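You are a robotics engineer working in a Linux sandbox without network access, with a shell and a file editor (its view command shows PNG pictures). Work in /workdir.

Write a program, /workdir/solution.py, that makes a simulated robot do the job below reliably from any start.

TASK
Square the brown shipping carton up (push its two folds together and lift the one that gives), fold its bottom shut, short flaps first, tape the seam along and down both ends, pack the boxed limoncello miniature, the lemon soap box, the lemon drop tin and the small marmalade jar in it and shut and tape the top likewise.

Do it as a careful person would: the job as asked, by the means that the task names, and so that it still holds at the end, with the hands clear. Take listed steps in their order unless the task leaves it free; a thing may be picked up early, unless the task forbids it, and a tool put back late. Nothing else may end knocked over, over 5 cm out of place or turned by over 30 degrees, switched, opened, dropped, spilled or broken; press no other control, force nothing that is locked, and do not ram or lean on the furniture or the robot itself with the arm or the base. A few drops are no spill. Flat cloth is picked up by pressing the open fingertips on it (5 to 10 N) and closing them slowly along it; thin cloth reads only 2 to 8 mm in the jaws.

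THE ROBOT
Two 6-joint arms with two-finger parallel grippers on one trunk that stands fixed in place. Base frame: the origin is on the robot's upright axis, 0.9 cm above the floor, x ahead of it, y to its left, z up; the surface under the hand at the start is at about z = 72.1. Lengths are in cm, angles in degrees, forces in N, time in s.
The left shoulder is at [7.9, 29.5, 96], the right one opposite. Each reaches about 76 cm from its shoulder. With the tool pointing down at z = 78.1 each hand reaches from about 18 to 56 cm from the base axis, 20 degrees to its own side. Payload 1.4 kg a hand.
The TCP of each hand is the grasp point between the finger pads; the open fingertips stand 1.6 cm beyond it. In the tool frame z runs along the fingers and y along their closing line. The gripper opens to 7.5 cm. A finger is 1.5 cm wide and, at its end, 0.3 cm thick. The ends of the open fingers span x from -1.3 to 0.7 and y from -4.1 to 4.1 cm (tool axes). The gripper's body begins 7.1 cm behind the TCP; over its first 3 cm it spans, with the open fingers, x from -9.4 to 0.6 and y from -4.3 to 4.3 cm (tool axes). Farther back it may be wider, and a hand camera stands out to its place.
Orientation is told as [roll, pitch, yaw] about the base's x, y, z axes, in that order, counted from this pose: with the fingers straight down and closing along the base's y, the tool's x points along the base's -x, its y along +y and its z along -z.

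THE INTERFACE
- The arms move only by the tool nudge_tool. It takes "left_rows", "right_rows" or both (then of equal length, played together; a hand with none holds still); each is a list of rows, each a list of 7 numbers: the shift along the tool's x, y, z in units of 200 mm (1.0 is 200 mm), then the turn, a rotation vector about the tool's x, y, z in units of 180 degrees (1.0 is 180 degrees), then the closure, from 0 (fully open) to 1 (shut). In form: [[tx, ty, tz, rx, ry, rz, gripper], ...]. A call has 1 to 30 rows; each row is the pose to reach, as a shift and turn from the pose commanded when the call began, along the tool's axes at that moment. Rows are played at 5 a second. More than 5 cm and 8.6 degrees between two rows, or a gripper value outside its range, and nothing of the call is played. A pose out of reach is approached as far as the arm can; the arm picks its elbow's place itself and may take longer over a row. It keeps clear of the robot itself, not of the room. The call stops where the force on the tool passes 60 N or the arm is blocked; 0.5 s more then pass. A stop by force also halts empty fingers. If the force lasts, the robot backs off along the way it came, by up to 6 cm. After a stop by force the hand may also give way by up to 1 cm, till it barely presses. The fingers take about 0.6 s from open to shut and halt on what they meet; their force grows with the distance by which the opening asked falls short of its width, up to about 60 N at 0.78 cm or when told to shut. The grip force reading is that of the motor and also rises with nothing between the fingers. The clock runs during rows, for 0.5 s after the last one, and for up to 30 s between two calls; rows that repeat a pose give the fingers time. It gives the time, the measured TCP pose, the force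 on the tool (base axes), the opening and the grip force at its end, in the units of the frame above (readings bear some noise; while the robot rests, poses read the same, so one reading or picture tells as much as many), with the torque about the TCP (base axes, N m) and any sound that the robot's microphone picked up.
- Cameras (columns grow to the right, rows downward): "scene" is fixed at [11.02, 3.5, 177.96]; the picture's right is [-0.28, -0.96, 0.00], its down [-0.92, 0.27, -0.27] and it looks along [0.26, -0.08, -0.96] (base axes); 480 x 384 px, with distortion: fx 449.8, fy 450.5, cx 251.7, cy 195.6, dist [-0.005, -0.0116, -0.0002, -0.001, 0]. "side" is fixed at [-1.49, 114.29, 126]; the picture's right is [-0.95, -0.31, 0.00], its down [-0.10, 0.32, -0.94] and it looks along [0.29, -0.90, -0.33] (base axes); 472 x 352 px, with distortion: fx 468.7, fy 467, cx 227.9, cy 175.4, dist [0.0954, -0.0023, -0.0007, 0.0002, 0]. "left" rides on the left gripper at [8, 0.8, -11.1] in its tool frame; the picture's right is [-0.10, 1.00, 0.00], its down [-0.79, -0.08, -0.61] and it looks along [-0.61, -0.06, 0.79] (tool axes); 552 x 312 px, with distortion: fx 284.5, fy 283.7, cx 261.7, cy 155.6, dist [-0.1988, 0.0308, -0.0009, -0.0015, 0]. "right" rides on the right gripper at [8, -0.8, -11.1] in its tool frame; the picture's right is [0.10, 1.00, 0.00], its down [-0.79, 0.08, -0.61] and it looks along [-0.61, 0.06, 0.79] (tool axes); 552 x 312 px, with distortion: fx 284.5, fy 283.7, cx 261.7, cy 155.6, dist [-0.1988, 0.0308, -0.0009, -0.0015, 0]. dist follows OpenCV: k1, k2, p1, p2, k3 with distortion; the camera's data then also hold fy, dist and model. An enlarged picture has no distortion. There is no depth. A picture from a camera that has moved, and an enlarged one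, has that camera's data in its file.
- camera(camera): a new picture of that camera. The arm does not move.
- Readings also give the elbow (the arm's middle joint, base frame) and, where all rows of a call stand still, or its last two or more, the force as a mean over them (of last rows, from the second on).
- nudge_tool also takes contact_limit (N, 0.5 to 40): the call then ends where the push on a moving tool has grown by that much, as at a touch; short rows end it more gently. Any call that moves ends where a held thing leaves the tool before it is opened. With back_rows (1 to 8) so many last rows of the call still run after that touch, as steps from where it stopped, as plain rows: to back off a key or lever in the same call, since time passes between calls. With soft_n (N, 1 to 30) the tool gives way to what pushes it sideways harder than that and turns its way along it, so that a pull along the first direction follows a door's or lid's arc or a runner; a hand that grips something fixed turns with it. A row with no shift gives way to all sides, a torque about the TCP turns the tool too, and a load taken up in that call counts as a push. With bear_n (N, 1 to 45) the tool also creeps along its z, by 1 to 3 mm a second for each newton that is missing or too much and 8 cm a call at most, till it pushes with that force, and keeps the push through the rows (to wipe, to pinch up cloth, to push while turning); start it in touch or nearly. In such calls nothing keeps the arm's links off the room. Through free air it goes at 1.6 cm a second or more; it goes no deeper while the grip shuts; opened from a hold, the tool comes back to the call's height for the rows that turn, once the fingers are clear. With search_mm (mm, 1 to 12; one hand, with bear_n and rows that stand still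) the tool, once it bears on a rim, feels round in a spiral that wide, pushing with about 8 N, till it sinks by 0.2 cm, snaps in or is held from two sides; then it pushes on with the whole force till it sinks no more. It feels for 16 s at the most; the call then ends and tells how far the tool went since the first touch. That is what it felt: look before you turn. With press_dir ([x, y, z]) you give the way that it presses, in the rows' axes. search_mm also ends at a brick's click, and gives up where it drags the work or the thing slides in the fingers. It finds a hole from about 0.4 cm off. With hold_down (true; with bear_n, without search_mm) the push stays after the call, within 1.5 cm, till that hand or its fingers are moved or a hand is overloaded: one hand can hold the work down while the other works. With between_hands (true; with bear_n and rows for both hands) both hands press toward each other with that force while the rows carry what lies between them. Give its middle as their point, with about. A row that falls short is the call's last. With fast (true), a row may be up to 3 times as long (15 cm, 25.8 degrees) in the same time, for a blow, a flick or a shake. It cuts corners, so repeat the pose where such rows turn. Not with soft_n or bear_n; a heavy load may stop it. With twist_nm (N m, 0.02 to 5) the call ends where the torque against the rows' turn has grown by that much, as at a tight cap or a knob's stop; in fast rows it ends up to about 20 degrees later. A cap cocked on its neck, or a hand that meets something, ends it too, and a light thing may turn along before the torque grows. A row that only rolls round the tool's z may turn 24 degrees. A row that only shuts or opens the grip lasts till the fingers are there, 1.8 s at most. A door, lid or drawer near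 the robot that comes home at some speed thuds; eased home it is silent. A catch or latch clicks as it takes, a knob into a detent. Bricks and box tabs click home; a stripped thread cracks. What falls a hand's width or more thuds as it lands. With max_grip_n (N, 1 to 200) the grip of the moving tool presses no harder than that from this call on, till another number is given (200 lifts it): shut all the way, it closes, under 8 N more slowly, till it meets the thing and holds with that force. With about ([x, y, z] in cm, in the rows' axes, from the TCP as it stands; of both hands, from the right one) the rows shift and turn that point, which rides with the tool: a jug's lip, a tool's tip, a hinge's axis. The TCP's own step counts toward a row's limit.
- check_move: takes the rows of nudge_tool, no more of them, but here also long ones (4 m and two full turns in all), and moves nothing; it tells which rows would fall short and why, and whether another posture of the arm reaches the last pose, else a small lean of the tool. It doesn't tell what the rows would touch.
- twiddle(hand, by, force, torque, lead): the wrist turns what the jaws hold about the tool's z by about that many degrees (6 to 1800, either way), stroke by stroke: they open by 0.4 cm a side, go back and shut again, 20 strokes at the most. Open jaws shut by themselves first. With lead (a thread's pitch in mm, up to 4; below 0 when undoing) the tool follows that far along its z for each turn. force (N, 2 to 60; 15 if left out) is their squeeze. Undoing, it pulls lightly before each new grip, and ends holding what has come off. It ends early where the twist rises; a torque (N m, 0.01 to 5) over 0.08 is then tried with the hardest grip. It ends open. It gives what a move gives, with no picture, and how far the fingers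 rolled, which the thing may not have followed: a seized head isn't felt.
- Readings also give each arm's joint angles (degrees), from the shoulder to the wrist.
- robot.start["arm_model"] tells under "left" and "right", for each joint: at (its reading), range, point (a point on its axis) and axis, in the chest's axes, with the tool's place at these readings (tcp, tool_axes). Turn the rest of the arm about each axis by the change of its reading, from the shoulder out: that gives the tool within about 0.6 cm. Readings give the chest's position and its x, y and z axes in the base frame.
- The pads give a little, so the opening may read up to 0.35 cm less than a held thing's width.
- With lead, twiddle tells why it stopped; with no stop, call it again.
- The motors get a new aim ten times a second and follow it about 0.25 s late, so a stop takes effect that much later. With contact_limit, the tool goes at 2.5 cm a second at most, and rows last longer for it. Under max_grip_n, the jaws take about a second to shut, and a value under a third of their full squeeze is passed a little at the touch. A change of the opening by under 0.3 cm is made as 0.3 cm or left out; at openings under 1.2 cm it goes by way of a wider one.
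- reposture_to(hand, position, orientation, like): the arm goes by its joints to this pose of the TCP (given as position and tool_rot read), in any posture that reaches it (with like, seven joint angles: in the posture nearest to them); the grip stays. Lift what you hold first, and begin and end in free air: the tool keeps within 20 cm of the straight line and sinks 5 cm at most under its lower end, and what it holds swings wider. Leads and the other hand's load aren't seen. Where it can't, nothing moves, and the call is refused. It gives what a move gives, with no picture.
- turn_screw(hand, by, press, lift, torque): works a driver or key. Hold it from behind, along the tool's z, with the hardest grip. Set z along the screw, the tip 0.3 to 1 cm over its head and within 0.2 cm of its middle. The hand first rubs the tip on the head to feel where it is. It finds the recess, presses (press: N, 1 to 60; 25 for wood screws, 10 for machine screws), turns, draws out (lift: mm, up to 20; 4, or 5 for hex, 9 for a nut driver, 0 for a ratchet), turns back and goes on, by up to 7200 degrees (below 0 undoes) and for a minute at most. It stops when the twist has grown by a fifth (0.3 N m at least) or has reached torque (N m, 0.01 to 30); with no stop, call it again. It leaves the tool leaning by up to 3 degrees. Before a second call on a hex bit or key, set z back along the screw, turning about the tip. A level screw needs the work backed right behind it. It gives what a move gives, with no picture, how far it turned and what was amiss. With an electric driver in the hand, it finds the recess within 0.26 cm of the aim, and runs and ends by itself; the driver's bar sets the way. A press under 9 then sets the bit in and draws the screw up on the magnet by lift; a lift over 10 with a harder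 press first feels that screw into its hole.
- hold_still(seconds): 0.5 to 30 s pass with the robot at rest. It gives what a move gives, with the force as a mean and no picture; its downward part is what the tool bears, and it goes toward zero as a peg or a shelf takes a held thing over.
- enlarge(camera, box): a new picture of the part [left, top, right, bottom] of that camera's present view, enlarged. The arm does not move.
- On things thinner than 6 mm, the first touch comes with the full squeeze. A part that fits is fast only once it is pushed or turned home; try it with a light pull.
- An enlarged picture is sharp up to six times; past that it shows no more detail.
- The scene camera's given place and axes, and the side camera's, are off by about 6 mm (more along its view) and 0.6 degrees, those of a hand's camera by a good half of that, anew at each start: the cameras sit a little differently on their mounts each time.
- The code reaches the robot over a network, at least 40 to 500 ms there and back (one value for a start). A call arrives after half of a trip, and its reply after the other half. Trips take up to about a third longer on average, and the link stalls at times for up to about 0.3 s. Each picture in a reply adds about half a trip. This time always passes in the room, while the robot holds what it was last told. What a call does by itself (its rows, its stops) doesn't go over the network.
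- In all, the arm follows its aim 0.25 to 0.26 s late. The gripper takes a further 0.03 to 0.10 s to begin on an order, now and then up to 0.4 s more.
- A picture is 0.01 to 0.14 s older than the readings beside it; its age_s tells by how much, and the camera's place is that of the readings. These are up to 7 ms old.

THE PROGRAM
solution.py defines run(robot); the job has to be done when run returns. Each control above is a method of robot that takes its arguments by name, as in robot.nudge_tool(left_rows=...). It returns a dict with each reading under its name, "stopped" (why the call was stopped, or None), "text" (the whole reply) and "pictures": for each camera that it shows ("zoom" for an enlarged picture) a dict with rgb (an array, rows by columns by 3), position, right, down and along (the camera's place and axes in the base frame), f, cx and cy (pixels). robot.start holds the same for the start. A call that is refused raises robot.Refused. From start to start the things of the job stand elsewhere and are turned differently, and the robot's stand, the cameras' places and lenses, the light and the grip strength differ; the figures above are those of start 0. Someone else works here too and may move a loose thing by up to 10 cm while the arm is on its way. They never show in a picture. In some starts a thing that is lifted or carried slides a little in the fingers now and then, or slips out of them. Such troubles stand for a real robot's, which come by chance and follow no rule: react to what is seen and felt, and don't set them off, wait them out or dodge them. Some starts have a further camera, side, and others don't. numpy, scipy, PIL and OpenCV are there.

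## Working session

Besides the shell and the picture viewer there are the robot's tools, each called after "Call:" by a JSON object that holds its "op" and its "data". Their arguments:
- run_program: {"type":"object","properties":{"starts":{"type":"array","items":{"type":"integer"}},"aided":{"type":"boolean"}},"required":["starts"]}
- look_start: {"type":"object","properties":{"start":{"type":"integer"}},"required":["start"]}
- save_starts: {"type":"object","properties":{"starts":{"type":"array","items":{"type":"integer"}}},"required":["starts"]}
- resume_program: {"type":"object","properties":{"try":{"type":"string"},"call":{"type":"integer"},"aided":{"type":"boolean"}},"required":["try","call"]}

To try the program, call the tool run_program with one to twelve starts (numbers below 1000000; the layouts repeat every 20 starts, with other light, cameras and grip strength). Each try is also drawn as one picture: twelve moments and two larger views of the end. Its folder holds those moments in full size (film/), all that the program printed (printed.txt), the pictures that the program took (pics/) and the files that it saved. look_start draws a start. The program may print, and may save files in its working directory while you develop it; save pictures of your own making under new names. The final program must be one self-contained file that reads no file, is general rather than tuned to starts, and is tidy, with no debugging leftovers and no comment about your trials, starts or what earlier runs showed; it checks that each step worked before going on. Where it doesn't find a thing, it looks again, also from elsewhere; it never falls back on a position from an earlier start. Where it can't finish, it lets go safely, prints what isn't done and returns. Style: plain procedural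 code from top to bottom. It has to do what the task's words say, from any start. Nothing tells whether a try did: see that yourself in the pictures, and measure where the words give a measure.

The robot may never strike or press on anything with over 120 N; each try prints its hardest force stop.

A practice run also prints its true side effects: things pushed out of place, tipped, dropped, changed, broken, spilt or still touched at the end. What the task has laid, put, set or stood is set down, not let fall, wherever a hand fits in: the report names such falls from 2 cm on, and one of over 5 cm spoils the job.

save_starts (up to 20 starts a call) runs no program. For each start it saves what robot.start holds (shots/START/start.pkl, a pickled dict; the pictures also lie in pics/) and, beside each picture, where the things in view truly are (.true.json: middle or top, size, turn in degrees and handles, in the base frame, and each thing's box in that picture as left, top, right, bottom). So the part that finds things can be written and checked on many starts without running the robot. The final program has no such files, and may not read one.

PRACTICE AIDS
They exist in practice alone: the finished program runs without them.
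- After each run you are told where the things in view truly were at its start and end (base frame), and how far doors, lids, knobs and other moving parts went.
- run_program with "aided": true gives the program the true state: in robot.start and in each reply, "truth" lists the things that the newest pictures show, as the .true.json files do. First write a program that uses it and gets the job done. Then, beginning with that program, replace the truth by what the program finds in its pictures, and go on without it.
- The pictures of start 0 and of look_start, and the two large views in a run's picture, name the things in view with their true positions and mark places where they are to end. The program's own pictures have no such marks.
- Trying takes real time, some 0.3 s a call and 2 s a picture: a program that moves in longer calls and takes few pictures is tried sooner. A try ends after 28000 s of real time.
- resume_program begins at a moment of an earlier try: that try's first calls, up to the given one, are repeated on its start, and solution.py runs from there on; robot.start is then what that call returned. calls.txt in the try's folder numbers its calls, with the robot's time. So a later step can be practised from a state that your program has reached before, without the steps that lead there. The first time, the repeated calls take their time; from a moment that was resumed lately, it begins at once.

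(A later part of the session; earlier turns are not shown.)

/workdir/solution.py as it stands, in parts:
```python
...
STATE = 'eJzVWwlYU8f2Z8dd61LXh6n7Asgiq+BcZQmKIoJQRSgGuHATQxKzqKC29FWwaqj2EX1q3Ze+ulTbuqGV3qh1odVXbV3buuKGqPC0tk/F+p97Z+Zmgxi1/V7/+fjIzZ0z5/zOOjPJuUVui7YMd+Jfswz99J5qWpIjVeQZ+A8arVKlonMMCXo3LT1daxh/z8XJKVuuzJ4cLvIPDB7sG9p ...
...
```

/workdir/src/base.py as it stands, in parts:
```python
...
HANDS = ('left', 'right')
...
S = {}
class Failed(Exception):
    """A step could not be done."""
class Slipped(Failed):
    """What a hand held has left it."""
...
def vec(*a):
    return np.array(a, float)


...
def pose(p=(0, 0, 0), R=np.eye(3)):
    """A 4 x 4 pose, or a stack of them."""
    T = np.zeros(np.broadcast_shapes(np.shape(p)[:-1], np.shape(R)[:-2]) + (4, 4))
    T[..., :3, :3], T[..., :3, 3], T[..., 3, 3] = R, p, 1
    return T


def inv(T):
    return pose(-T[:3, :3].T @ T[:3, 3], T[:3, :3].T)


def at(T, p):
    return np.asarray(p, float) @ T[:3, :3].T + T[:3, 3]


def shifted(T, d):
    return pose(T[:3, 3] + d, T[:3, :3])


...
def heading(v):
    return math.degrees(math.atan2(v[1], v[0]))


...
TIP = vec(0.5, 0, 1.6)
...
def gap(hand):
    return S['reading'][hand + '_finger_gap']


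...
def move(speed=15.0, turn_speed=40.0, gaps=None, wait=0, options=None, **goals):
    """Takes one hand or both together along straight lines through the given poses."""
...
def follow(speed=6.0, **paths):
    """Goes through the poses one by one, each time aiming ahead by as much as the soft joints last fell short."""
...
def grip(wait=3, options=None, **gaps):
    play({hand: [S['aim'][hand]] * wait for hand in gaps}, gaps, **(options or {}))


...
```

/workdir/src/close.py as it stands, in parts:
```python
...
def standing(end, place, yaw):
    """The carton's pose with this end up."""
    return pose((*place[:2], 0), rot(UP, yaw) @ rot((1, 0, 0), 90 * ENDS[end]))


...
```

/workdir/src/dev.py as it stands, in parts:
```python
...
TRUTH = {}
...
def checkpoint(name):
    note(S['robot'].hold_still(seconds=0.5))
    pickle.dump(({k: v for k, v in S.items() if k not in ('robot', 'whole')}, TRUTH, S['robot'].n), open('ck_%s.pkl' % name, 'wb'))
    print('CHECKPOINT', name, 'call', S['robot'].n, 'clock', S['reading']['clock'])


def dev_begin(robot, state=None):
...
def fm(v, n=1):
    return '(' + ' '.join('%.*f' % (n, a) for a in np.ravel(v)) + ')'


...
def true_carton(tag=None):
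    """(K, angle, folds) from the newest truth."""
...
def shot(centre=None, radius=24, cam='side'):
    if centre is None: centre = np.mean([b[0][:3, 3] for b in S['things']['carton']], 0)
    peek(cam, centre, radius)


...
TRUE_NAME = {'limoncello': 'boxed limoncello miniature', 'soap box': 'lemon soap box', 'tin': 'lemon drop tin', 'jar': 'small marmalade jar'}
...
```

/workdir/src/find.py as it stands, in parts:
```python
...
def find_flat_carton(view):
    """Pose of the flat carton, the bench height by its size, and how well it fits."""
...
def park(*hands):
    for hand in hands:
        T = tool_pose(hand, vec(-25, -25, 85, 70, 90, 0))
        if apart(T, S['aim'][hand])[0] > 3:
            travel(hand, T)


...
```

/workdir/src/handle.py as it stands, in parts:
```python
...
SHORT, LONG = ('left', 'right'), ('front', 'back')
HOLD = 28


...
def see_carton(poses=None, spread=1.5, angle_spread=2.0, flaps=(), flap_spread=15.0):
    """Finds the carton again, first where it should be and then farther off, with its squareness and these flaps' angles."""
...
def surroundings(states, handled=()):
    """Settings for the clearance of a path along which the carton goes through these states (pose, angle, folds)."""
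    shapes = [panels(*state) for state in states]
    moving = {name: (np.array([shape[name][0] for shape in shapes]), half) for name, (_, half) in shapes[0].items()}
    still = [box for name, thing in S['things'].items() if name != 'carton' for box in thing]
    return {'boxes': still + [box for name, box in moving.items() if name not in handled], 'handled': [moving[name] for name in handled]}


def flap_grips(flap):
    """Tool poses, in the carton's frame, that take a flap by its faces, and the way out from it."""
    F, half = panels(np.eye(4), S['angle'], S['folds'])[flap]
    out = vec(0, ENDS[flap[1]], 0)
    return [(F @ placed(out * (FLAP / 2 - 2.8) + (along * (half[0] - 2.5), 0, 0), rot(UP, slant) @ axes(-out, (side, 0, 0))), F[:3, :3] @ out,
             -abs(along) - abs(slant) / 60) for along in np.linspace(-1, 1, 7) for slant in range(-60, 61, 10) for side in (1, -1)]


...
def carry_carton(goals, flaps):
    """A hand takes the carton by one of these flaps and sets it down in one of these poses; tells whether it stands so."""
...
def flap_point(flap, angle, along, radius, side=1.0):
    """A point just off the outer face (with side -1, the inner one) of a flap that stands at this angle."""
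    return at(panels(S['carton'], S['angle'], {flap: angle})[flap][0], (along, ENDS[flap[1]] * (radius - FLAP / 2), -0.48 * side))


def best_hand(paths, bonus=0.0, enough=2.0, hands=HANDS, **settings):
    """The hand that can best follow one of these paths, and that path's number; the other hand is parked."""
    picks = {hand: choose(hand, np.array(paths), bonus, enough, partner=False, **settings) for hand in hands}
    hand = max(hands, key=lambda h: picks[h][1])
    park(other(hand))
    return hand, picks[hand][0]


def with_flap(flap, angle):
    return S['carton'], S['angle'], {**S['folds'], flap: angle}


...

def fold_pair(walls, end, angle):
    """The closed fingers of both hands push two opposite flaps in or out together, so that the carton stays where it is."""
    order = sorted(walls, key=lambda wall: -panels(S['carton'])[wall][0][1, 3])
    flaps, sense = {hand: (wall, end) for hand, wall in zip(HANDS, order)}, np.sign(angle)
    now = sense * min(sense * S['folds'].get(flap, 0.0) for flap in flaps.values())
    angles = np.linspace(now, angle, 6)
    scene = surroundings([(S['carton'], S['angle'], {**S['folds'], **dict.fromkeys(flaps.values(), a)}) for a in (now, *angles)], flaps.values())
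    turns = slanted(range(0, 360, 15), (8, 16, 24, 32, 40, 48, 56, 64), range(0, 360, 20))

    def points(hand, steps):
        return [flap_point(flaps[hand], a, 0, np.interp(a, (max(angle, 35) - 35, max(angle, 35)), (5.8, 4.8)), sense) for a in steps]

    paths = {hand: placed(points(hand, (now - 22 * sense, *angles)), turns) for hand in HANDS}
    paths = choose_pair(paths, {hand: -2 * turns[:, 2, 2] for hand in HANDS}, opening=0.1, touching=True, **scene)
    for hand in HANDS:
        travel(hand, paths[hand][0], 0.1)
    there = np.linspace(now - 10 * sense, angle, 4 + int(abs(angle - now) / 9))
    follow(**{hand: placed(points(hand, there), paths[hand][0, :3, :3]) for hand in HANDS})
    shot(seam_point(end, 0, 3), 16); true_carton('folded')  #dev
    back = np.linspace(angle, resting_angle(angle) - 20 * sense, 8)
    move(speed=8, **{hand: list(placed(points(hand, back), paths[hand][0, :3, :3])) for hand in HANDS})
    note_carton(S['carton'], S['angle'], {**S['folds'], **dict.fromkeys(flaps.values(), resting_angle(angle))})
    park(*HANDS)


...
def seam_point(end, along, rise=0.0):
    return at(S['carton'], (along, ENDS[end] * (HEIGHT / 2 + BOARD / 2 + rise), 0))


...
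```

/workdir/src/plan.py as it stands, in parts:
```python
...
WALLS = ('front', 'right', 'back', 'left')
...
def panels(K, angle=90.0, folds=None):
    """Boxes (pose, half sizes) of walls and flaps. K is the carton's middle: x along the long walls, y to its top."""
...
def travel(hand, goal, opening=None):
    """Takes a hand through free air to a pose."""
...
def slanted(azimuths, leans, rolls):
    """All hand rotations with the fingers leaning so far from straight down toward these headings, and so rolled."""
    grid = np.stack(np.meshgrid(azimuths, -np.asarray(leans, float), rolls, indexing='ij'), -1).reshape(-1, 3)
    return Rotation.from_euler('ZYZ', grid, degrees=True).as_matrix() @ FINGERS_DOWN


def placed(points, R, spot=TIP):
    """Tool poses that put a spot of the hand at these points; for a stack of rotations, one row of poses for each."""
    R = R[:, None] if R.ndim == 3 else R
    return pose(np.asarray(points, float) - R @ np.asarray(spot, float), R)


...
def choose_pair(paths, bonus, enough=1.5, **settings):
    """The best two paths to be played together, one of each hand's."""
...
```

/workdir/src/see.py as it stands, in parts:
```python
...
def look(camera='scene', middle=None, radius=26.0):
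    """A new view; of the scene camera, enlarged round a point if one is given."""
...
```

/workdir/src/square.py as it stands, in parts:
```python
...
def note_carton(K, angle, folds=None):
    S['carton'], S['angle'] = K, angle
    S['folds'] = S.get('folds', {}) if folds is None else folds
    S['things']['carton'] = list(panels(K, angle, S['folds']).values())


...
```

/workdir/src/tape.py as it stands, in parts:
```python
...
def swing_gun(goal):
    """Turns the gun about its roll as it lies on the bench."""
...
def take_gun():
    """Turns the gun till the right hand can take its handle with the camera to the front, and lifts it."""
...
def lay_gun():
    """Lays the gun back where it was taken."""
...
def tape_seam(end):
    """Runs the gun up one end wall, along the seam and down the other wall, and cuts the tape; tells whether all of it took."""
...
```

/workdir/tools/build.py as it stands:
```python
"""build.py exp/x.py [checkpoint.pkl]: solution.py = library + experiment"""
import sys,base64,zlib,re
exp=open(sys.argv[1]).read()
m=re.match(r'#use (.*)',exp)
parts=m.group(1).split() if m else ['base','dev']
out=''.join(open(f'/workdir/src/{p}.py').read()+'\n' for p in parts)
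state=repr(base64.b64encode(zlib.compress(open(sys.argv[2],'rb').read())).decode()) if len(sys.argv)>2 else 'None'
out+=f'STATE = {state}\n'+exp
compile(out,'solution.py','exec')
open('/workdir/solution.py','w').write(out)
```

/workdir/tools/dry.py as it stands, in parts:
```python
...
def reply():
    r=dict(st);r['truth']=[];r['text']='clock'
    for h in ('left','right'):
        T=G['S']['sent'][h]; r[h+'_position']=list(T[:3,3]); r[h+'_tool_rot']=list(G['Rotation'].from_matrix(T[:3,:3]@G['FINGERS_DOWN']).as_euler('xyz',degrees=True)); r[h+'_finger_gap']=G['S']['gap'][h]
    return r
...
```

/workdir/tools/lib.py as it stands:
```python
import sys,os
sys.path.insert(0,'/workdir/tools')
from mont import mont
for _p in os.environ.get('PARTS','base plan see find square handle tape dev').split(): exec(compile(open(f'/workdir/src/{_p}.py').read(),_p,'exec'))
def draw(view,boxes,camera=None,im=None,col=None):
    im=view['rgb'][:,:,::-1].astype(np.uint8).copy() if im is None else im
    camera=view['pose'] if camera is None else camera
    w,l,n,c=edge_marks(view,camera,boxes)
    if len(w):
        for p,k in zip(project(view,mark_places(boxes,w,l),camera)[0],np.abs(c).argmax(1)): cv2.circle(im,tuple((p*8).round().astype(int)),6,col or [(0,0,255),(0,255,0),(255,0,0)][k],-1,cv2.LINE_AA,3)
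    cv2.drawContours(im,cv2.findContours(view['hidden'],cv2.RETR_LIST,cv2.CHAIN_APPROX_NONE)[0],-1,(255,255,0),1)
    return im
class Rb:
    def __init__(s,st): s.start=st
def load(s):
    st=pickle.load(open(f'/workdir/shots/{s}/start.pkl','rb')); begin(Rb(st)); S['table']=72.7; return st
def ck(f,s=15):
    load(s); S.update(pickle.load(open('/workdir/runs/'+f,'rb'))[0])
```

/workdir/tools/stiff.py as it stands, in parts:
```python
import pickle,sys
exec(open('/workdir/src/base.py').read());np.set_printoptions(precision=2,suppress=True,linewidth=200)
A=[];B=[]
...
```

```bash
cd /workdir && python - <<'E'
import re
s=open('/workdir/src/handle.py').read()
s=re.sub(r"def pin\(.*?\n\n\ndef resting_angle",'''def bend_paths(flap, angle):
    """The ways for a hand to take a flap and bend it, how they are liked, and the carton's states along them."""
    now, rest = S['folds'].get(flap, 0.0), resting_angle(angle)
    states = [with_flap(flap, a) for a in (now, *np.linspace(now, angle, 5), rest, rest)]
    turns = [panels(*state)[flap][0] @ inv(panels(*states[0])[flap][0]) @ S['carton'] for state in states]
    grips = flap_grips(flap)
    paths = [[T @ shifted(G, 4.5 * out * (k in (0, 7))) for k, T in enumerate(turns)] for G, out, _ in grips]
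    return np.array(paths), np.array([liking / 3 for _, _, liking in grips]), states


def bend_along(hand, path):
    travel(hand, path[0], FLAP_GAP)
    move(speed=6, **{hand: path[1]})
    grip(wait=5, **{hand: 0})
    move(speed=6, turn_speed=25, wait=2, **{hand: list(path[2:6])})
    shot(None, 16); true_carton('bent')  #dev
    move(speed=6, turn_speed=25, **{hand: path[6]})
    grip(**{hand: FLAP_GAP})
    move(speed=8, **{hand: path[7]})


def bend(flap, angle):
    """A hand takes a flap by its faces and turns it about its crease."""
    paths, bonus, states = bend_paths(flap, angle)
    hand, k = best_hand(paths, bonus, opening=FLAP_GAP, **surroundings(states))
    bend_along(hand, paths[k])
    note_carton(*states[-1])
    park(hand)


def bend_over(flap, angle, short):
    """The left hand pushes a short flap level and holds it there, while the right hand bends a long flap over it."""
    now, places = S['folds'][short], (-2, 0, 2)
    note_carton(*with_flap(short, 95))
    paths, bonus, states = bend_paths(flap, angle)
    turns = slanted(range(0, 360, 15), (16, 24, 32, 40, 48), range(0, 360, 20))
    pins = np.concatenate([placed([flap_point(short, 95, along, 4.8)] * len(states), turns) for along in places])
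    pair = choose_pair({'left': pins, 'right': paths}, {'left': -2 * pins[:, 0, 2, 2], 'right': bonus}, opening=FLAP_GAP, touching=True,
                       **surroundings(states, [short]))
    along = at(inv(panels(S['carton'], S['angle'])[short][0]) @ pair['left'][0], TIP)[0]
    way = placed([flap_point(short, a, along, 4.8) for a in np.linspace(now - 20, 100, 8)], pair['left'][0, :3, :3])
    note_carton(*with_flap(short, now))
    travel('left', way[0], 0.1)
    follow(left=way[1:])
    note_carton(*states[0])
    bend_along('right', pair['right'])
    note_carton(*states[-1])
    park('right')
    move(speed=5, left=[way[-3], way[-3] @ pose((0, 0, -8))])
    note_carton(*with_flap(short, 84))
    park('left')


def resting_angle''',s,flags=re.S)
s=s.replace("HOLD = 28\n","HOLD, FLAP_GAP = 28, 3.5\n")
s=re.sub(r"def fold_pair.*?\n\n\ndef crease",'''def fold_pair(walls, end, angle):
    """The closed fingers of both hands push two opposite flaps in or out together, so that the carton stays where it is."""
    order = sorted(walls, key=lambda wall: -panels(S['carton'])[wall][0][1, 3])
    flaps, sense = {hand: (wall, end) for hand, wall in zip(HANDS, order)}, np.sign(angle)
    now = {flap: S['folds'].get(flap, 0.0) for flap in flaps.values()}

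    def points(hand, first, last, count):
        return [flap_point(flaps[hand], a, 0, np.interp(a, (0, 50, 90), (4.8, 5.8, 4.8)), sense) for a in np.linspace(first, last, count)]

    states = [(S['carton'], S['angle'], {**S['folds'], **{flap: a + t * (angle - a) for flap, a in now.items()}}) for t in (0, *np.linspace(0, 1, 6))]
    turns = slanted(range(0, 360, 15), (8, 16, 24, 32, 40, 48, 56, 64), range(0, 360, 20))
    paths = {hand: placed(points(hand, now[flap] - 22 * sense, 0, 1) + points(hand, now[flap], angle, 6), turns) for hand, flap in flaps.items()}
    paths = choose_pair(paths, dict.fromkeys(HANDS, -2 * turns[:, 2, 2]), opening=0.1, touching=True, **surroundings(states, now))
    for hand in HANDS:
        travel(hand, paths[hand][0], 0.1)
    count = 5 + int(max(abs(angle - a) for a in now.values()) / 9)
    follow(**{hand: placed(points(hand, now[flap] - 10 * sense, angle, count), paths[hand][0, :3, :3]) for hand, flap in flaps.items()})
    shot(seam_point(end, 0, 3), 16); true_carton('folded')  #dev
    move(speed=8, **{hand: list(placed(points(hand, angle, resting_angle(angle) - 20 * sense, 8), paths[hand][0, :3, :3])) for hand in HANDS})
    note_carton(S['carton'], S['angle'], {**S['folds'], **dict.fromkeys(now, resting_angle(angle))})
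    park(*HANDS)


def crease''',s,flags=re.S)
open('/workdir/src/handle.py','w').write(s)
E
cat > exp/p2.py <<'E'
#use base plan see find square handle tape close pack dev
def run(robot):
    robot=dev_begin(robot,STATE); S['whole']=look()
    F=[(w,'top') for w in WALLS]
    carry_carton([standing('top',(45,-14),-82)],F); true_carton('moved'); checkpoint('back')
    fold_pair(SHORT,'top',108); see_carton(flaps=F[1::2])
    crease(('right','top'),155); park(*HANDS); see_carton(flaps=F[1::2]); checkpoint('creased'); S['verbose']=2
    bend_over(('front','top'),52,('left','top')); S['verbose']=1; see_carton(flaps=F); true_carton('one')
    carry_carton([standing('top',(45,-14),-47)],F[::2]); checkpoint('turned')
    fold_pair(LONG,'top',88); see_carton(flaps=F); true_carton('long'); checkpoint('closed')
E
python tools/build.py exp/p2.py runs/063_start15/ck_packed.pkl && python tools/dry.py 15 v | grep 'choose\|dry\|apart\|carry'
```

```text
   carry right 2.4 0 9
   apart 5.1
   choose l free 1.5@5 room 44 z (0.46 -0.26 -0.85) q (44 38 95 16 97 72)
   choose r free 1.7@5 room 7 z (0.31 0.55 -0.78) q (-0 26 104 29 57 81)
   apart 6.8
   carry right 2.3 0 9
   apart 5.1
dry ok
```

Call:
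{"op": "resume_program", "data": {"try": "063_start15", "call": 571, "aided": true}}

```text
start 15: the program crashed; ended at 1454 s after 46 calls; force stops 0; side effects: order carton right is still touched; order carton right top is still touched; picture: runs/064_start15/film.png
truly, at the start (base frame, cm): brown shipping carton middle [49.6, -11.7, 72.2], turned -96.0 degrees; boxed limoncello miniature middle [62.2, 21.3, 74.7], turned 172.0 degrees; brown shipping carton inside top [45.1, -11.2, 79.9], turned -96.0 degrees; lemon soap box middle [63.9, 29.9, 74.3], turned 172.0 degrees; lemon drop tin middle [64.5, 9.8, 74.2], turned 169.0 degrees; small marmalade jar middle [55.7, 11.5, 74.8], turned 169.0 degrees; brown shipping carton front bottom flap middle [40.7, -10.8, 72.2], turned to 0.0 degrees (shut 90.0, open 0.0); brown shipping carton back bottom flap middle [39.2, -25.7, 73.1], turned to 0.0 degrees (shut 90.0, open 0.0); brown shipping carton left bottom flap middle [41.5, -7.3, 72.8], turned to 0.0 degrees (shut 90.0, open 0.0); brown shipping carton back wall middle [48.0, -26.6, 73.1], turned to 178.0 degrees (shut 90.0, open 0.0); brown shipping carton left wall middle [49.9, -8.2, 72.8], turned to 2.0 degrees (shut 90.0, open 0.0); terracotta tile middle [45.8, 64.3, 72.5], turned -88.0 degrees; brown shipping carton front top flap middle [58.4, -12.6, 72.2], turned to 0.0 degrees (shut 90.0, open 0.0); brown shipping carton left top flap middle [58.4, -9.1, 72.8], turned to 0.0 degrees (shut 90.0, open 0.0); brown shipping carton back top flap middle [56.9, -27.5, 73.1], turned to 0.0 degrees (shut 90.0, open 0.0); folded blue t-shirt middle [65.2, 64.1, 77.2], turned -87.0 degrees
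truly, at the end (base frame, cm): brown shipping carton middle [52.2, -24.7, 77.2], turned -88.0 degrees; boxed limoncello miniature middle [49.5, -22.5, 74.6], turned 95.0 degrees; lemon soap box middle [43.2, -19.7, 74.3], turned -88.0 degrees; lemon drop tin middle [43.1, -20.3, 77.3], turned -115.0 degrees; small marmalade jar middle [43.1, -26.3, 74.4], turned -71.0 degrees; brown shipping carton right top flap middle [44.7, -34.1, 78.7], turned to 146.8 degrees (shut 90.0, open 0.0); brown shipping carton right wall middle [44.8, -36.2, 77.2], turned to 88.6 degrees (shut 90.0, open 0.0); brown shipping carton right bottom flap middle [44.6, -32.4, 72.6], turned to 89.7 degrees (shut 90.0, open 0.0); brown shipping carton back wall middle [36.8, -25.5, 77.2], turned to 91.4 degrees (shut 90.0, open 0.0); brown shipping carton back top flap middle [36.7, -25.5, 86.1], turned to -1.1 degrees (shut 90.0, open 0.0); brown shipping carton back bottom flap middle [40.6, -25.3, 72.2], turned to 90.0 degrees (shut 90.0, open 0.0); brown shipping carton front bottom flap middle [48.3, -24.8, 72.2], turned to 90.0 degrees (shut 90.0, open 0.0); brown shipping carton front top flap middle [52.1, -24.7, 86.1], turned to 1.0 degrees (shut 90.0, open 0.0); brown shipping carton left bottom flap middle [44.3, -17.7, 72.6], turned to 89.7 degrees (shut 90.0, open 0.0); brown shipping carton left top flap middle [44.2, -14.2, 85.7], turned to 5.0 degrees (shut 90.0, open 0.0); brown shipping carton left wall middle [44.1, -13.9, 77.2], turned to 88.6 degrees (shut 90.0, open 0.0)
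truly, parts that move: brown shipping carton front bottom flap turns from 90 (shut) to 0 (open) degrees: 0 at the start, 0 to 90.2 on the way, 90 at the end; brown shipping carton back bottom flap turns from 90 (shut) to 0 (open) degrees: 0 at the start, 0 to 90.2 on the way, 90 at the end; brown shipping carton left bottom flap turns from 90 (shut) to 0 (open) degrees: 0 at the start, 0 to 89.9 on the way, 89.7 at the end; brown shipping carton back wall turns from 90 (shut) to 0 (open) degrees: 178 at the start, 91.4 to 178 on the way, 91.4 at the end; brown shipping carton left wall turns from 90 (shut) to 0 (open) degrees: 2 at the start, 2 to 88.6 on the way, 88.6 at the end; brown shipping carton front top flap turns from 90 (shut) to 0 (open) degrees: 0 at the start, -0.1 to 1 on the way, 1 at the end; brown shipping carton left top flap turns from 90 (shut) to 0 (open) degrees: 0 at the start, -26.8 to 18.1 on the way, 5 at the end; brown shipping carton back top flap turns from 90 (shut) to 0 (open) degrees: 0 at the start, -1.8 to 0.9 on the way, -1.1 at the end
   carry right 2.4 0 9
   seen (44.4 -14.5 76.6) az -83 (88.4) share 0.72 wide 0.0
[588] moved carton (44.4 -14.8 77.2) e az -83 z -0.00 fz 1.00 nz 0.00 ang 88.8  bt=-1 rt=-14
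CHECKPOINT back call 589 clock 1395.1
   apart 5.2
[610] folded carton (44.4 -24.4 77.2) e az -88 z 0.00 fz 1.00 nz -0.00 ang 88.6  bt=-1 rt=59 lt=5 fb=90 rb=90 lb=90 bb=90
   seen (44.5 -24.2 76.6) az -88 (89.3 59.0 60.6) share 0.46 wide 1.0
   [617] stopped in row 4 (right hand): the held thing left the tool; the commanded pose is now the measured one
Traceback (most recent call last):
  File "solution.py", line 1647, in run
    crease(('right','top'),155); park(*HANDS); see_carton(flaps=F[1::2]); checkpoint('creased'); S['verbose']=2
    ~~~~~~^^^^^^^^^^^^^^^^^^^^^
  File "solution.py", line 1186, in crease
    move(speed=3, gaps={hand: opening}, wait=4, **{hand: pressing(hand, T, (-4 * UP, TIP))})
    ~~~~^^^^^^^^^^^^^^^^^^^^^^^^^^^^^^^^^^^^^^^^^^^^^^^^^^^^^^^^^^^^^^^^^^^^^^^^^^^^^^^^^^^^
  File "solution.py", line 304, in move
    play(paths, gaps, **(options or {}))
    ~~~~^^^^^^^^^^^^^^^^^^^^^^^^^^^^^^^^
  File "solution.py", line 287, in play
    raise (Slipped if 'left the tool' in reply['text'] else Failed)(str(reply['stopped']))
<run_path>.Slipped: stopped in row 4 (right hand): the held thing left the tool; the commanded pose is now the measured one
```

```bash
cd /workdir && cat tools/lg.py tools/film.py | head -30; python tools/lg.py 064_start15 064_start15/ck_back.pkl 591 610 2>&1 | cut -c1-170; python tools/film.py 4 0.6 '3:11'
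```

```text
"""lg.py RUN CK FROM TO: tips (measured, aim, force) in the carton frame of a checkpoint"""
exec(open('/workdir/tools/lib.py').read())
import glob
d=glob.glob('/workdir/runs/%s_*'%sys.argv[1])[0]
ck(sys.argv[2] if '/' in sys.argv[2] else d.split('/')[-1]+'/ck_%s.pkl'%sys.argv[2]); K=S['carton']
for n,r,a in pickle.load(open(d+'/log.pkl','rb')):
  if int(sys.argv[3])<=n<=int(sys.argv[4]):
    note(r); print(n,' | '.join(fm(at(inv(K)@measured(h),TIP))+fm(at(inv(K)@a[h],TIP))+fm(force(h)@K[:3,:3],0) for h in HANDS))
import sys,glob
sys.path.insert(0,'/workdir/tools');from mont import mont
d=sorted(glob.glob('/workdir/runs/*'),key=lambda s:int(s.split('/')[-1].split('_')[0]))[-1] if len(sys.argv)<5 else glob.glob('/workdir/runs/%s*'%sys.argv[4])[0]
fs=eval('sorted(glob.glob(d+"/film/*"))['+sys.argv[3]+']')
mont(fs,'/workdir/view/a.png',int(sys.argv[1]),float(sys.argv[2]))
Traceback (most recent call last):
  File "/workdir/tools/lg.py", line 4, in <module>
    d=glob.glob('/workdir/runs/%s_*'%sys.argv[1])[0]
      ~~~~~~~~~~~~~~~~~~~~~~~~~~~~~~~~~~~~~~~~~~~^^^
IndexError: list index out of range
```

View /workdir/view/a.png

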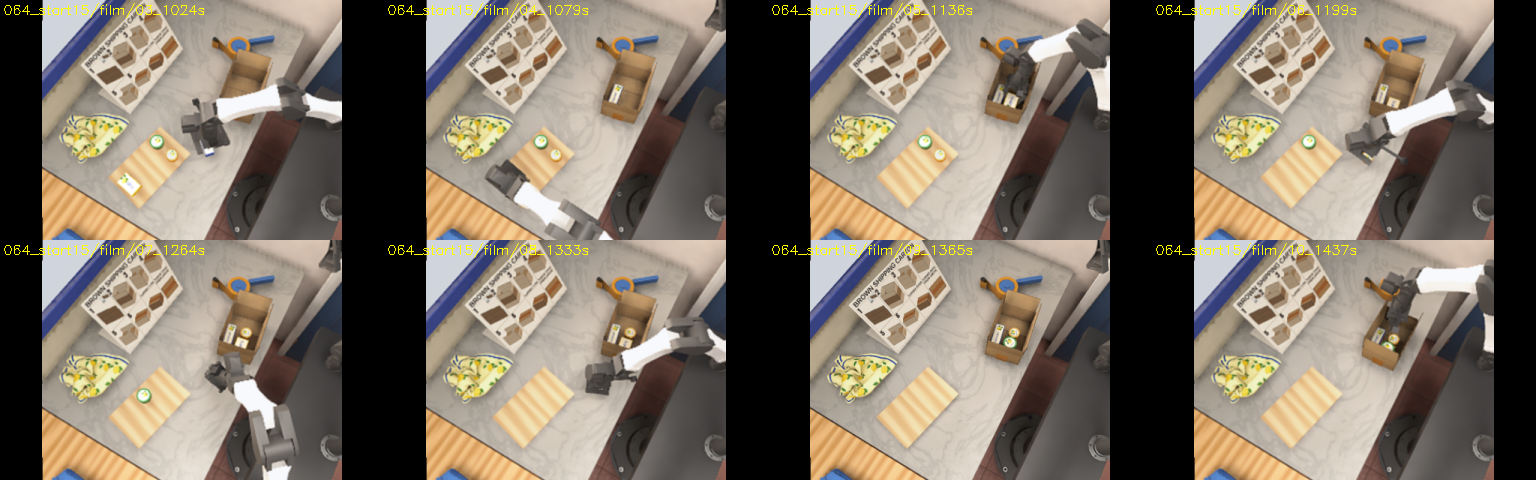

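```bash
cd /workdir && python - <<'E'
s=open('/workdir/src/base.py').read()
s=s.replace('''            raise (Slipped if 'left the tool' in reply['text'] else Failed)(str(reply['stopped']))
''','''            if 'left the tool' not in reply['text']:
                raise Failed('a hand met something')
            if any(S['held'][hand] is not None and gap(hand) < 2 for hand in paths):
                raise Slipped('a thing slipped out of the fingers')
            return
''').replace(" and gap(hand) < 2","")
open('/workdir/src/base.py','w').write(s)
s=open('/workdir/src/handle.py').read()
s=s.replace("np.interp(a, (0, 50, 90), (4.8, 5.8, 4.8))","np.interp(a, (-10, 10, 60, 95), (4.8, 5.8, 5.8, 4.8))")
open('/workdir/src/handle.py','w').write(s)
E
cat > exp/p2.py <<'E'
#use base plan see find square handle tape close pack dev
def run(robot):
    robot=dev_begin(robot,STATE); S['whole']=look()
    F=[(w,'top') for w in WALLS]
    for f in F[1::2]: bend(f,60); see_carton(flaps=F[1::2])
    fold_pair(SHORT,'top',108); see_carton(flaps=F[1::2])
    crease(('right','top'),155); park(*HANDS); see_carton(flaps=F[1::2]); checkpoint('creased'); S['verbose']=2
    bend_over(('front','top'),52,('left','top')); S['verbose']=1; see_carton(flaps=F); true_carton('one')
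    carry_carton([standing('top',(45,-14),-47)],F[::2]); checkpoint('turned')
    bend(('back','top'),48); see_carton(flaps=F)
    fold_pair(LONG,'top',88); see_carton(flaps=F); true_carton('long'); checkpoint('closed')
E
python tools/build.py exp/p2.py runs/064_start15/ck_back.pkl && python tools/dry.py 15
```

```text
dry ok
```

Call:
{"op": "resume_program", "data": {"try": "064_start15", "call": 589, "aided": true}}

```text
start 15: the program ran to its end; ended at 1648 s after 116 calls; force stops 0; side effects: none; picture: runs/065_start15/film.png
truly, at the start (base frame, cm): brown shipping carton middle [49.6, -11.7, 72.2], turned -96.0 degrees; boxed limoncello miniature middle [62.2, 21.3, 74.7], turned 172.0 degrees; brown shipping carton inside top [45.1, -11.2, 79.9], turned -96.0 degrees; lemon soap box middle [63.9, 29.9, 74.3], turned 172.0 degrees; lemon drop tin middle [64.5, 9.8, 74.2], turned 169.0 degrees; small marmalade jar middle [55.7, 11.5, 74.8], turned 169.0 degrees; brown shipping carton front bottom flap middle [40.7, -10.8, 72.2], turned to 0.0 degrees (shut 90.0, open 0.0); brown shipping carton back bottom flap middle [39.2, -25.7, 73.1], turned to 0.0 degrees (shut 90.0, open 0.0); brown shipping carton left bottom flap middle [41.5, -7.3, 72.8], turned to 0.0 degrees (shut 90.0, open 0.0); brown shipping carton back wall middle [48.0, -26.6, 73.1], turned to 178.0 degrees (shut 90.0, open 0.0); brown shipping carton left wall middle [49.9, -8.2, 72.8], turned to 2.0 degrees (shut 90.0, open 0.0); terracotta tile middle [45.8, 64.3, 72.5], turned -88.0 degrees; brown shipping carton front top flap middle [58.4, -12.6, 72.2], turned to 0.0 degrees (shut 90.0, open 0.0); brown shipping carton left top flap middle [58.4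, -9.1, 72.8], turned to 0.0 degrees (shut 90.0, open 0.0); brown shipping carton back top flap middle [56.9, -27.5, 73.1], turned to 0.0 degrees (shut 90.0, open 0.0); folded blue t-shirt middle [65.2, 64.1, 77.2], turned -87.0 degrees
truly, at the end (base frame, cm): brown shipping carton middle [52.0, -8.3, 77.3], turned -47.0 degrees; brown shipping carton inside top [46.4, -13.6, 72.8], turned -47.0 degrees; small marmalade jar middle [46.3, -15.5, 74.6], turned -29.0 degrees; brown shipping carton back top flap middle [42.8, -17.1, 85.1], turned to 43.8 degrees (shut 90.0, open 0.0)
truly, parts that move: brown shipping carton front bottom flap turns from 90 (shut) to 0 (open) degrees: 0 at the start, 0 to 90.1 on the way, 90 at the end; brown shipping carton back bottom flap turns from 90 (shut) to 0 (open) degrees: 0 at the start, 0 to 90.1 on the way, 90 at the end; brown shipping carton left bottom flap turns from 90 (shut) to 0 (open) degrees: 0 at the start, 0 to 89.8 on the way, 89.7 at the end; brown shipping carton back wall turns from 90 (shut) to 0 (open) degrees: 178 at the start, 90.6 to 178 on the way, 90.7 at the end; brown shipping carton left wall turns from 90 (shut) to 0 (open) degrees: 2 at the start, 2 to 89.4 on the way, 89.3 at the end; brown shipping carton front top flap turns from 90 (shut) to 0 (open) degrees: 0 at the start, 0 to 73.4 on the way, 37.8 at the end; brown shipping carton left top flap turns from 90 (shut) to 0 (open) degrees: 0 at the start, -10.9 to 99.4 on the way, 86.4 at the end; brown shipping carton back top flap turns from 90 (shut) to 0 (open) degrees: 0 at the start, -1.8 to 82.4 on the way, 43.8 at the end
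[595] bent carton (44.5 -14.9 77.3) e az -84 z 0.00 fz 1.00 nz 0.00 ang 88.6  rt=59 bt=-1 lt=-11 fb=90 rb=90 lb=90 bb=90
   seen (44.5 -14.6 76.6) az -83 (88.5 29.3 -10.0) share 0.68 wide 0.0
[605] bent carton (44.7 -15.1 77.2) e az -82 z 0.00 fz 1.00 nz 0.00 ang 88.6  rt=30 bt=-1 lt=58 fb=90 rb=90 lb=90 bb=90
   seen (44.7 -14.7 76.6) az -83 (88.5 29.4 30.8) share 0.70 wide 0.0
   apart 5.6
[626] folded carton (44.7 -15.1 77.2) e az -83 z 0.00 fz 1.00 nz -0.00 ang 88.6  rt=106 bt=-1 lt=99 fb=90 rb=90 lb=90
   seen (44.8 -14.7 76.6) az -83 (88.6 57.5 60.3) share 0.72 wide 0.0
   [633] stopped in row 6 (right hand): the held thing left the tool; the commanded pose is now the measured one
   pinched 2.31 of 2.29 bb=90 fb=90 lb=90 lt=54 rb=90 rt=147; free bb=90 fb=90 lb=90 lt=54 rb=90 rt=80
   seen (44.8 -15.3 76.6) az -82 (88.6 79.9 59.6) share 0.74 wide 0.0
CHECKPOINT creased call 638 clock 1502.3
   choose l free 1.5@0 room 43 z (0.46 -0.26 -0.85) q (45 40 92 17 98 73)
   choose r free 1.7@5 room 6 z (0.31 0.55 -0.78) q (-2 26 104 30 56 79)
   apart 6.7
[651] bent carton (45.1 -16.1 77.3) e az -82 z 0.00 fz 1.00 nz -0.00 ang 88.6  rt=86 bt=-1 ft=52 lt=95 fb=90 lb=90 bb=90
   seen (45.4 -15.9 76.6) az -82 (88.7 24.6 80.8 -1.6 84.0) share 0.81 wide 0.0
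[658] one carton (45.3 -16.2 77.3) e az -82 z -0.00 fz 1.00 nz -0.00 ang 88.6  rt=80 bt=-1
   carry right 2.4 0 9
   seen (45.3 -13.8 76.6) az -49 (88.8) share 0.86 wide 0.0
CHECKPOINT turned call 675 clock 1577.6
[680] bent carton (46.1 -13.8 77.5) e az -49 z 0.00 fz 1.00 nz 0.03 ang 89.3  rt=87 bt=43 ft=21 lt=86 fb=90 rb=90 bb=90
   seen (46.1 -13.5 76.6) az -49 (89.7 21.9 83.7 19.5 82.0) share 0.79 wide 0.0
   apart 5.7
[700] folded carton (46.5 -13.6 77.3) e az -47 z -0.00 fz 1.00 nz 0.00 ang 89.3  rt=89 bt=82 ft=73 lt=89 fb=90 rb=90 bb=90
   seen (46.5 -13.3 76.6) az -47 (89.7 38.6 87.2 43.4 82.7) share 0.83 wide 0.0
[704] long carton (46.4 -13.6 77.3) e az -47 z 0.00 fz 1.00 nz 0.00 ang 89.4  bt=44
CHECKPOINT closed call 705 clock 1647.4
```

```bash
cd /workdir && python - <<'E'
s=open('/workdir/src/base.py').read()
s=s.replace('''                raise Slipped('a thing slipped out of the fingers')
            return
''','''                raise Slipped('a thing slipped out of the fingers')
            return move(4, 20, wait=2, **{hand: path[-1] for hand, path in paths.items()})
''')
open('/workdir/src/base.py','w').write(s)
E
cat > exp/p3.py <<'E'
#use base plan see find square handle tape close pack dev
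def run(robot):
    robot=dev_begin(robot,STATE); S['whole']=look()
    look('scene',S['gun'][:3,3],20)
    take_gun(); tape_seam('top'); lay_gun(); swing_gun(S['G0']); park(*HANDS); look(); see_carton(); shot(); true_carton('end')
E
python tools/build.py exp/p3.py runs/065_start15/ck_closed.pkl && python tools/dry.py 15
```

```text
dry ok
```

Call:
{"op": "resume_program", "data": {"try": "065_start15", "call": 705, "aided": true}}

```text
start 15: the program ran to its end; ended at 1831 s after 68 calls; force stops 0; side effects: none; picture: runs/066_start15/film.png
truly, at the start (base frame, cm): brown shipping carton middle [49.6, -11.7, 72.2], turned -96.0 degrees; boxed limoncello miniature middle [62.2, 21.3, 74.7], turned 172.0 degrees; brown shipping carton inside top [45.1, -11.2, 79.9], turned -96.0 degrees; lemon soap box middle [63.9, 29.9, 74.3], turned 172.0 degrees; lemon drop tin middle [64.5, 9.8, 74.2], turned 169.0 degrees; small marmalade jar middle [55.7, 11.5, 74.8], turned 169.0 degrees; brown shipping carton front bottom flap middle [40.7, -10.8, 72.2], turned to 0.0 degrees (shut 90.0, open 0.0); brown shipping carton back bottom flap middle [39.2, -25.7, 73.1], turned to 0.0 degrees (shut 90.0, open 0.0); brown shipping carton left bottom flap middle [41.5, -7.3, 72.8], turned to 0.0 degrees (shut 90.0, open 0.0); brown shipping carton back wall middle [48.0, -26.6, 73.1], turned to 178.0 degrees (shut 90.0, open 0.0); brown shipping carton left wall middle [49.9, -8.2, 72.8], turned to 2.0 degrees (shut 90.0, open 0.0); terracotta tile middle [45.8, 64.3, 72.5], turned -88.0 degrees; brown shipping carton front top flap middle [58.4, -12.6, 72.2], turned to 0.0 degrees (shut 90.0, open 0.0); brown shipping carton left top flap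 middle [58.4, -9.1, 72.8], turned to 0.0 degrees (shut 90.0, open 0.0); brown shipping carton back top flap middle [56.9, -27.5, 73.1], turned to 0.0 degrees (shut 90.0, open 0.0); folded blue t-shirt middle [65.2, 64.1, 77.2], turned -87.0 degrees
truly, at the end (base frame, cm): brown shipping carton middle [51.7, -8.2, 77.2], turned -47.0 degrees
truly, parts that move: brown shipping carton front bottom flap turns from 90 (shut) to 0 (open) degrees: 0 at the start, 0 to 90.1 on the way, 90 at the end; brown shipping carton back bottom flap turns from 90 (shut) to 0 (open) degrees: 0 at the start, 0 to 90.1 on the way, 90 at the end; brown shipping carton left bottom flap turns from 90 (shut) to 0 (open) degrees: 0 at the start, 0 to 89.7 on the way, 89.7 at the end; brown shipping carton back wall turns from 90 (shut) to 0 (open) degrees: 178 at the start, 90.6 to 178 on the way, 90.7 at the end; brown shipping carton left wall turns from 90 (shut) to 0 (open) degrees: 2 at the start, 2 to 89.4 on the way, 89.3 at the end; brown shipping carton front top flap turns from 90 (shut) to 0 (open) degrees: 0 at the start, 0 to 90.3 on the way, 90.3 at the end; brown shipping carton left top flap turns from 90 (shut) to 0 (open) degrees: 0 at the start, -10.9 to 99.4 on the way, 90 at the end; brown shipping carton back top flap turns from 90 (shut) to 0 (open) degrees: 0 at the start, -1.1 to 90.3 on the way, 90.2 at the end
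gun move 0 0 0
gun err (-0.4 -1.0 0.7) -1.0
(11.7 -0.2 -0.4)*(11.3 -0.0 -0.0)(11.2 1.5 0.1)*(11.3 2.8 0.1)*(11.2 4.4 0.1)4
(10.0 5.6 0.5)(9.8 5.6 0.5)(8.6 5.7 0.1)(7.3 5.6 0.1)*1
(6.4 5.7 0.8)*(6.0 5.7 0.4)(4.3 5.7 -0.1)*(2.3 5.7 -0.1)*(0.8 5.7 -0.1)*(-1.0 5.8 0.1)*(-2.4 5.8 0.2)*(-3.9 5.8 0.1)(-5.6 5.9 0.1)*(-7.0 5.9 0.0)*(-8.7 6.0 0.0)*(-10.2 6.0 -0.0)*10
(-11.9 4.4 0.2)*(-11.9 2.8 0.1)*(-11.9 1.2 0.1)*   [753] heard: snap, rip
(-12.0 -0.5 0.0)*4
   [755] heard: snap
   tape [4, 11, 4] ripripripsnap, ripsnap
   seen (46.2 -13.2 76.6) az -47 (89.6) share 0.81 wide 0.0
[773] end carton (46.2 -13.5 77.2) e az -47 z -0.00 fz 1.00 nz -0.00 ang 89.3  bt=90 rt=90 ft=90 rb=90 bb=90
```

```bash
cd /workdir && python tools/last.py 5 0.75 '1:'
```

```text
/workdir/runs/066_start15 5
```

View /workdir/view/a.png

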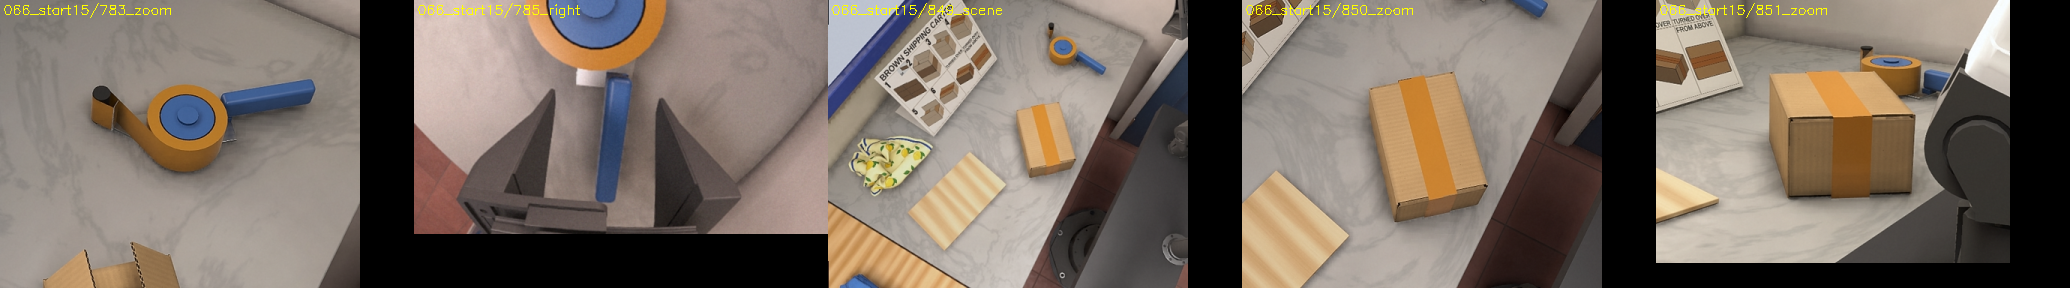

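```bash
cd /workdir && ls runs | sed 's/_start/:/' | tr '\n' ' '; ls shots | tr '\n' ' '; cat tools/maps.py | head -20; python - <<'E'
import pickle,numpy as np
L=pickle.load(open('/workdir/tools/lay.pkl','rb'))
for s in range(20):
    T=L[s]['T']; print(s,[ (k[:14],t['centre'][:2],t['yaw']) for k,t in T.items() if any(w in k for w in ('leaflet','gun','board','cloth','towel'))])
print({k:v for k,v in pickle.load(open('/workdir/runs/061_start15/ck_flipped.pkl','rb'))[1].items() if 'leaf' in k or 'board' in k})
E
```

```text
002:5 003:1 004:2 005:3 006:19 007:5 008:2 009:3 010:3 011:4 012:15 013:15 014:15 015:15 016:15 017:15 018:15 019:11 019:15 019:5 020:15 021:15 022:15 023:15 024:15 025:15 026:15 027:15 028:15 029:15 030:15 031:15 032:15 033:15 034:15 035:15 036:15 037:15 038:15 039:15 040:15 041:15 042:15 043:15 044:15 045:15 046:15 047:15 048:15 049:15 050:15 051:15 052:15 053:15 054:15 055:15 056:15 057:15 058:15 059:15 060:15 061:15 062:15 063:15 064:15 065:15 066:15 0 1 10 11 12 13 14 15 16 17 18 19 2 3 4 5 6 7 8 9 import pickle,sys,json,glob
exec(open('/workdir/src/base.py').read())
sys.path.insert(0,'tools');from mont import mont
ims=[];LAY={}
for s in range(20):
    st=pickle.load(open(f'shots/{s}/start.pkl','rb'));c=st['pictures']['scene']
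    T={}
    for f in glob.glob(f'/workdir/shots/{s}/pics/*.true.json'):
        for t in json.load(open(f))['things']: T[t['name'].replace('brown shipping ','')]=t
    lw=T['carton left wall']; ax=np.array(lw['axis']); yaw=heading(-ax)-90
    if 'carton' in T: yaw=T['carton']['yaw']
    ctr=np.array(lw['centre'])+3.5*toward(yaw); ctr[2]-=0.8
    LAY[s]=dict(T=T,yaw=yaw,ctr=ctr)
    k=3.0
    X,Y=np.meshgrid(95-np.arange(int(95*k))/k,60-np.arange(int(155*k))/k,indexing='ij')
    d=np.stack([X,Y,X*0+ctr[2]],-1)-c['position'];z=d@c['along'];a=d@c['right']/z;b=d@c['down']/z;r=a*a+b*b;g=1+c['dist'][0]*r+c['dist'][1]*r*r
    im=cv2.remap(c['rgb'][:,:,::-1].copy(),(c['cx']+c['f']*a*g).astype('f'),(c['cy']+c['fy']*b*g).astype('f'),cv2.INTER_LINEAR)
    P=lambda p:(int((60-p[1])*k),int((95-p[0])*k))
    for y in (30,-30):
        cv2.circle(im,P((6,y)),int(53*k),(0,255,0),1)
0 [('order board', [48.9, 19.7], -21.0), ('carton leaflet', [69.5, -27.1], -97.0)]
1 []
2 [('blue tape gun', [34.9, -72.0], -5.0), ('order board', [56.8, -6.4], 56.0)]
3 []
4 [('order board', [47.0, 24.1], 166.0)]
5 []
6 []
7 [('order board', [41.2, 29.1], 152.0)]
8 []
9 []
10 [('order board', [35.7, 28.6], -178.0)]
11 []
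12 []
13 []
14 [('order board', [42.3, 12.2], 58.0)]
15 []
16 []Traceback (most recent call last):
  File "<stdin>", line 4, in <module>
KeyError: 'yaw'
```

Call:
{"op": "save_starts", "data": {"starts": [20,21,22,23,32,33,37,38]}}

```text
shots/20: start.pkl, pics/000_scene.true.json, pics/000_right.true.json, pics/000_left.true.json, pics/000_side.true.json
shots/21: start.pkl, pics/000_scene.true.json, pics/000_right.true.json, pics/000_left.true.json, pics/000_side.true.json
shots/22: start.pkl, pics/000_scene.true.json, pics/000_right.true.json, pics/000_left.true.json, pics/000_side.true.json
shots/23: start.pkl, pics/000_scene.true.json, pics/000_right.true.json, pics/000_left.true.json, pics/000_side.true.json
shots/32: start.pkl, pics/000_scene.true.json, pics/000_right.true.json, pics/000_left.true.json, pics/000_side.true.json
shots/33: start.pkl, pics/000_scene.true.json, pics/000_right.true.json, pics/000_left.true.json, pics/000_side.true.json
shots/37: start.pkl, pics/000_scene.true.json, pics/000_right.true.json, pics/000_left.true.json, pics/000_side.true.json
shots/38: start.pkl, pics/000_scene.true.json, pics/000_right.true.json, pics/000_left.true.json, pics/000_side.true.json
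```

```bash
cd /workdir && cat > exp/s1.py <<'E'
#use base plan see find square dev
def run(robot):
    robot=dev_begin(robot); S['table']=72.7
    park(*HANDS); V={}
    V['whole']=S['whole']=look()
    for h in HANDS: V[h]=look(h)
    K,z,share=find_flat_carton(V['whole']); print(fm(K[:3,3]),'%.0f %.1f %.2f'%(heading(K[:3,0]),z,share))
    V['carton']=look('scene',K[:3,3],26)
    V['goods']=look('scene',np.mean([TRUTH[n]['centre'] for n in TRUE_NAME.values() if n in TRUTH],0),20)
    V['gun']=look('scene',vec(*TRUTH['blue tape gun']['centre']) if 'blue tape gun' in TRUTH else at(K,(35,8,0)),20)
    for v in V.values(): v['rgb']=v['rgb'].astype(np.uint8); del v['warmth'],v['light']
    pickle.dump((V,TRUTH,K,z),open('survey.pkl','wb'))
E
python tools/build.py exp/s1.py && python tools/dry.py 3
```

```text
dry ok
```

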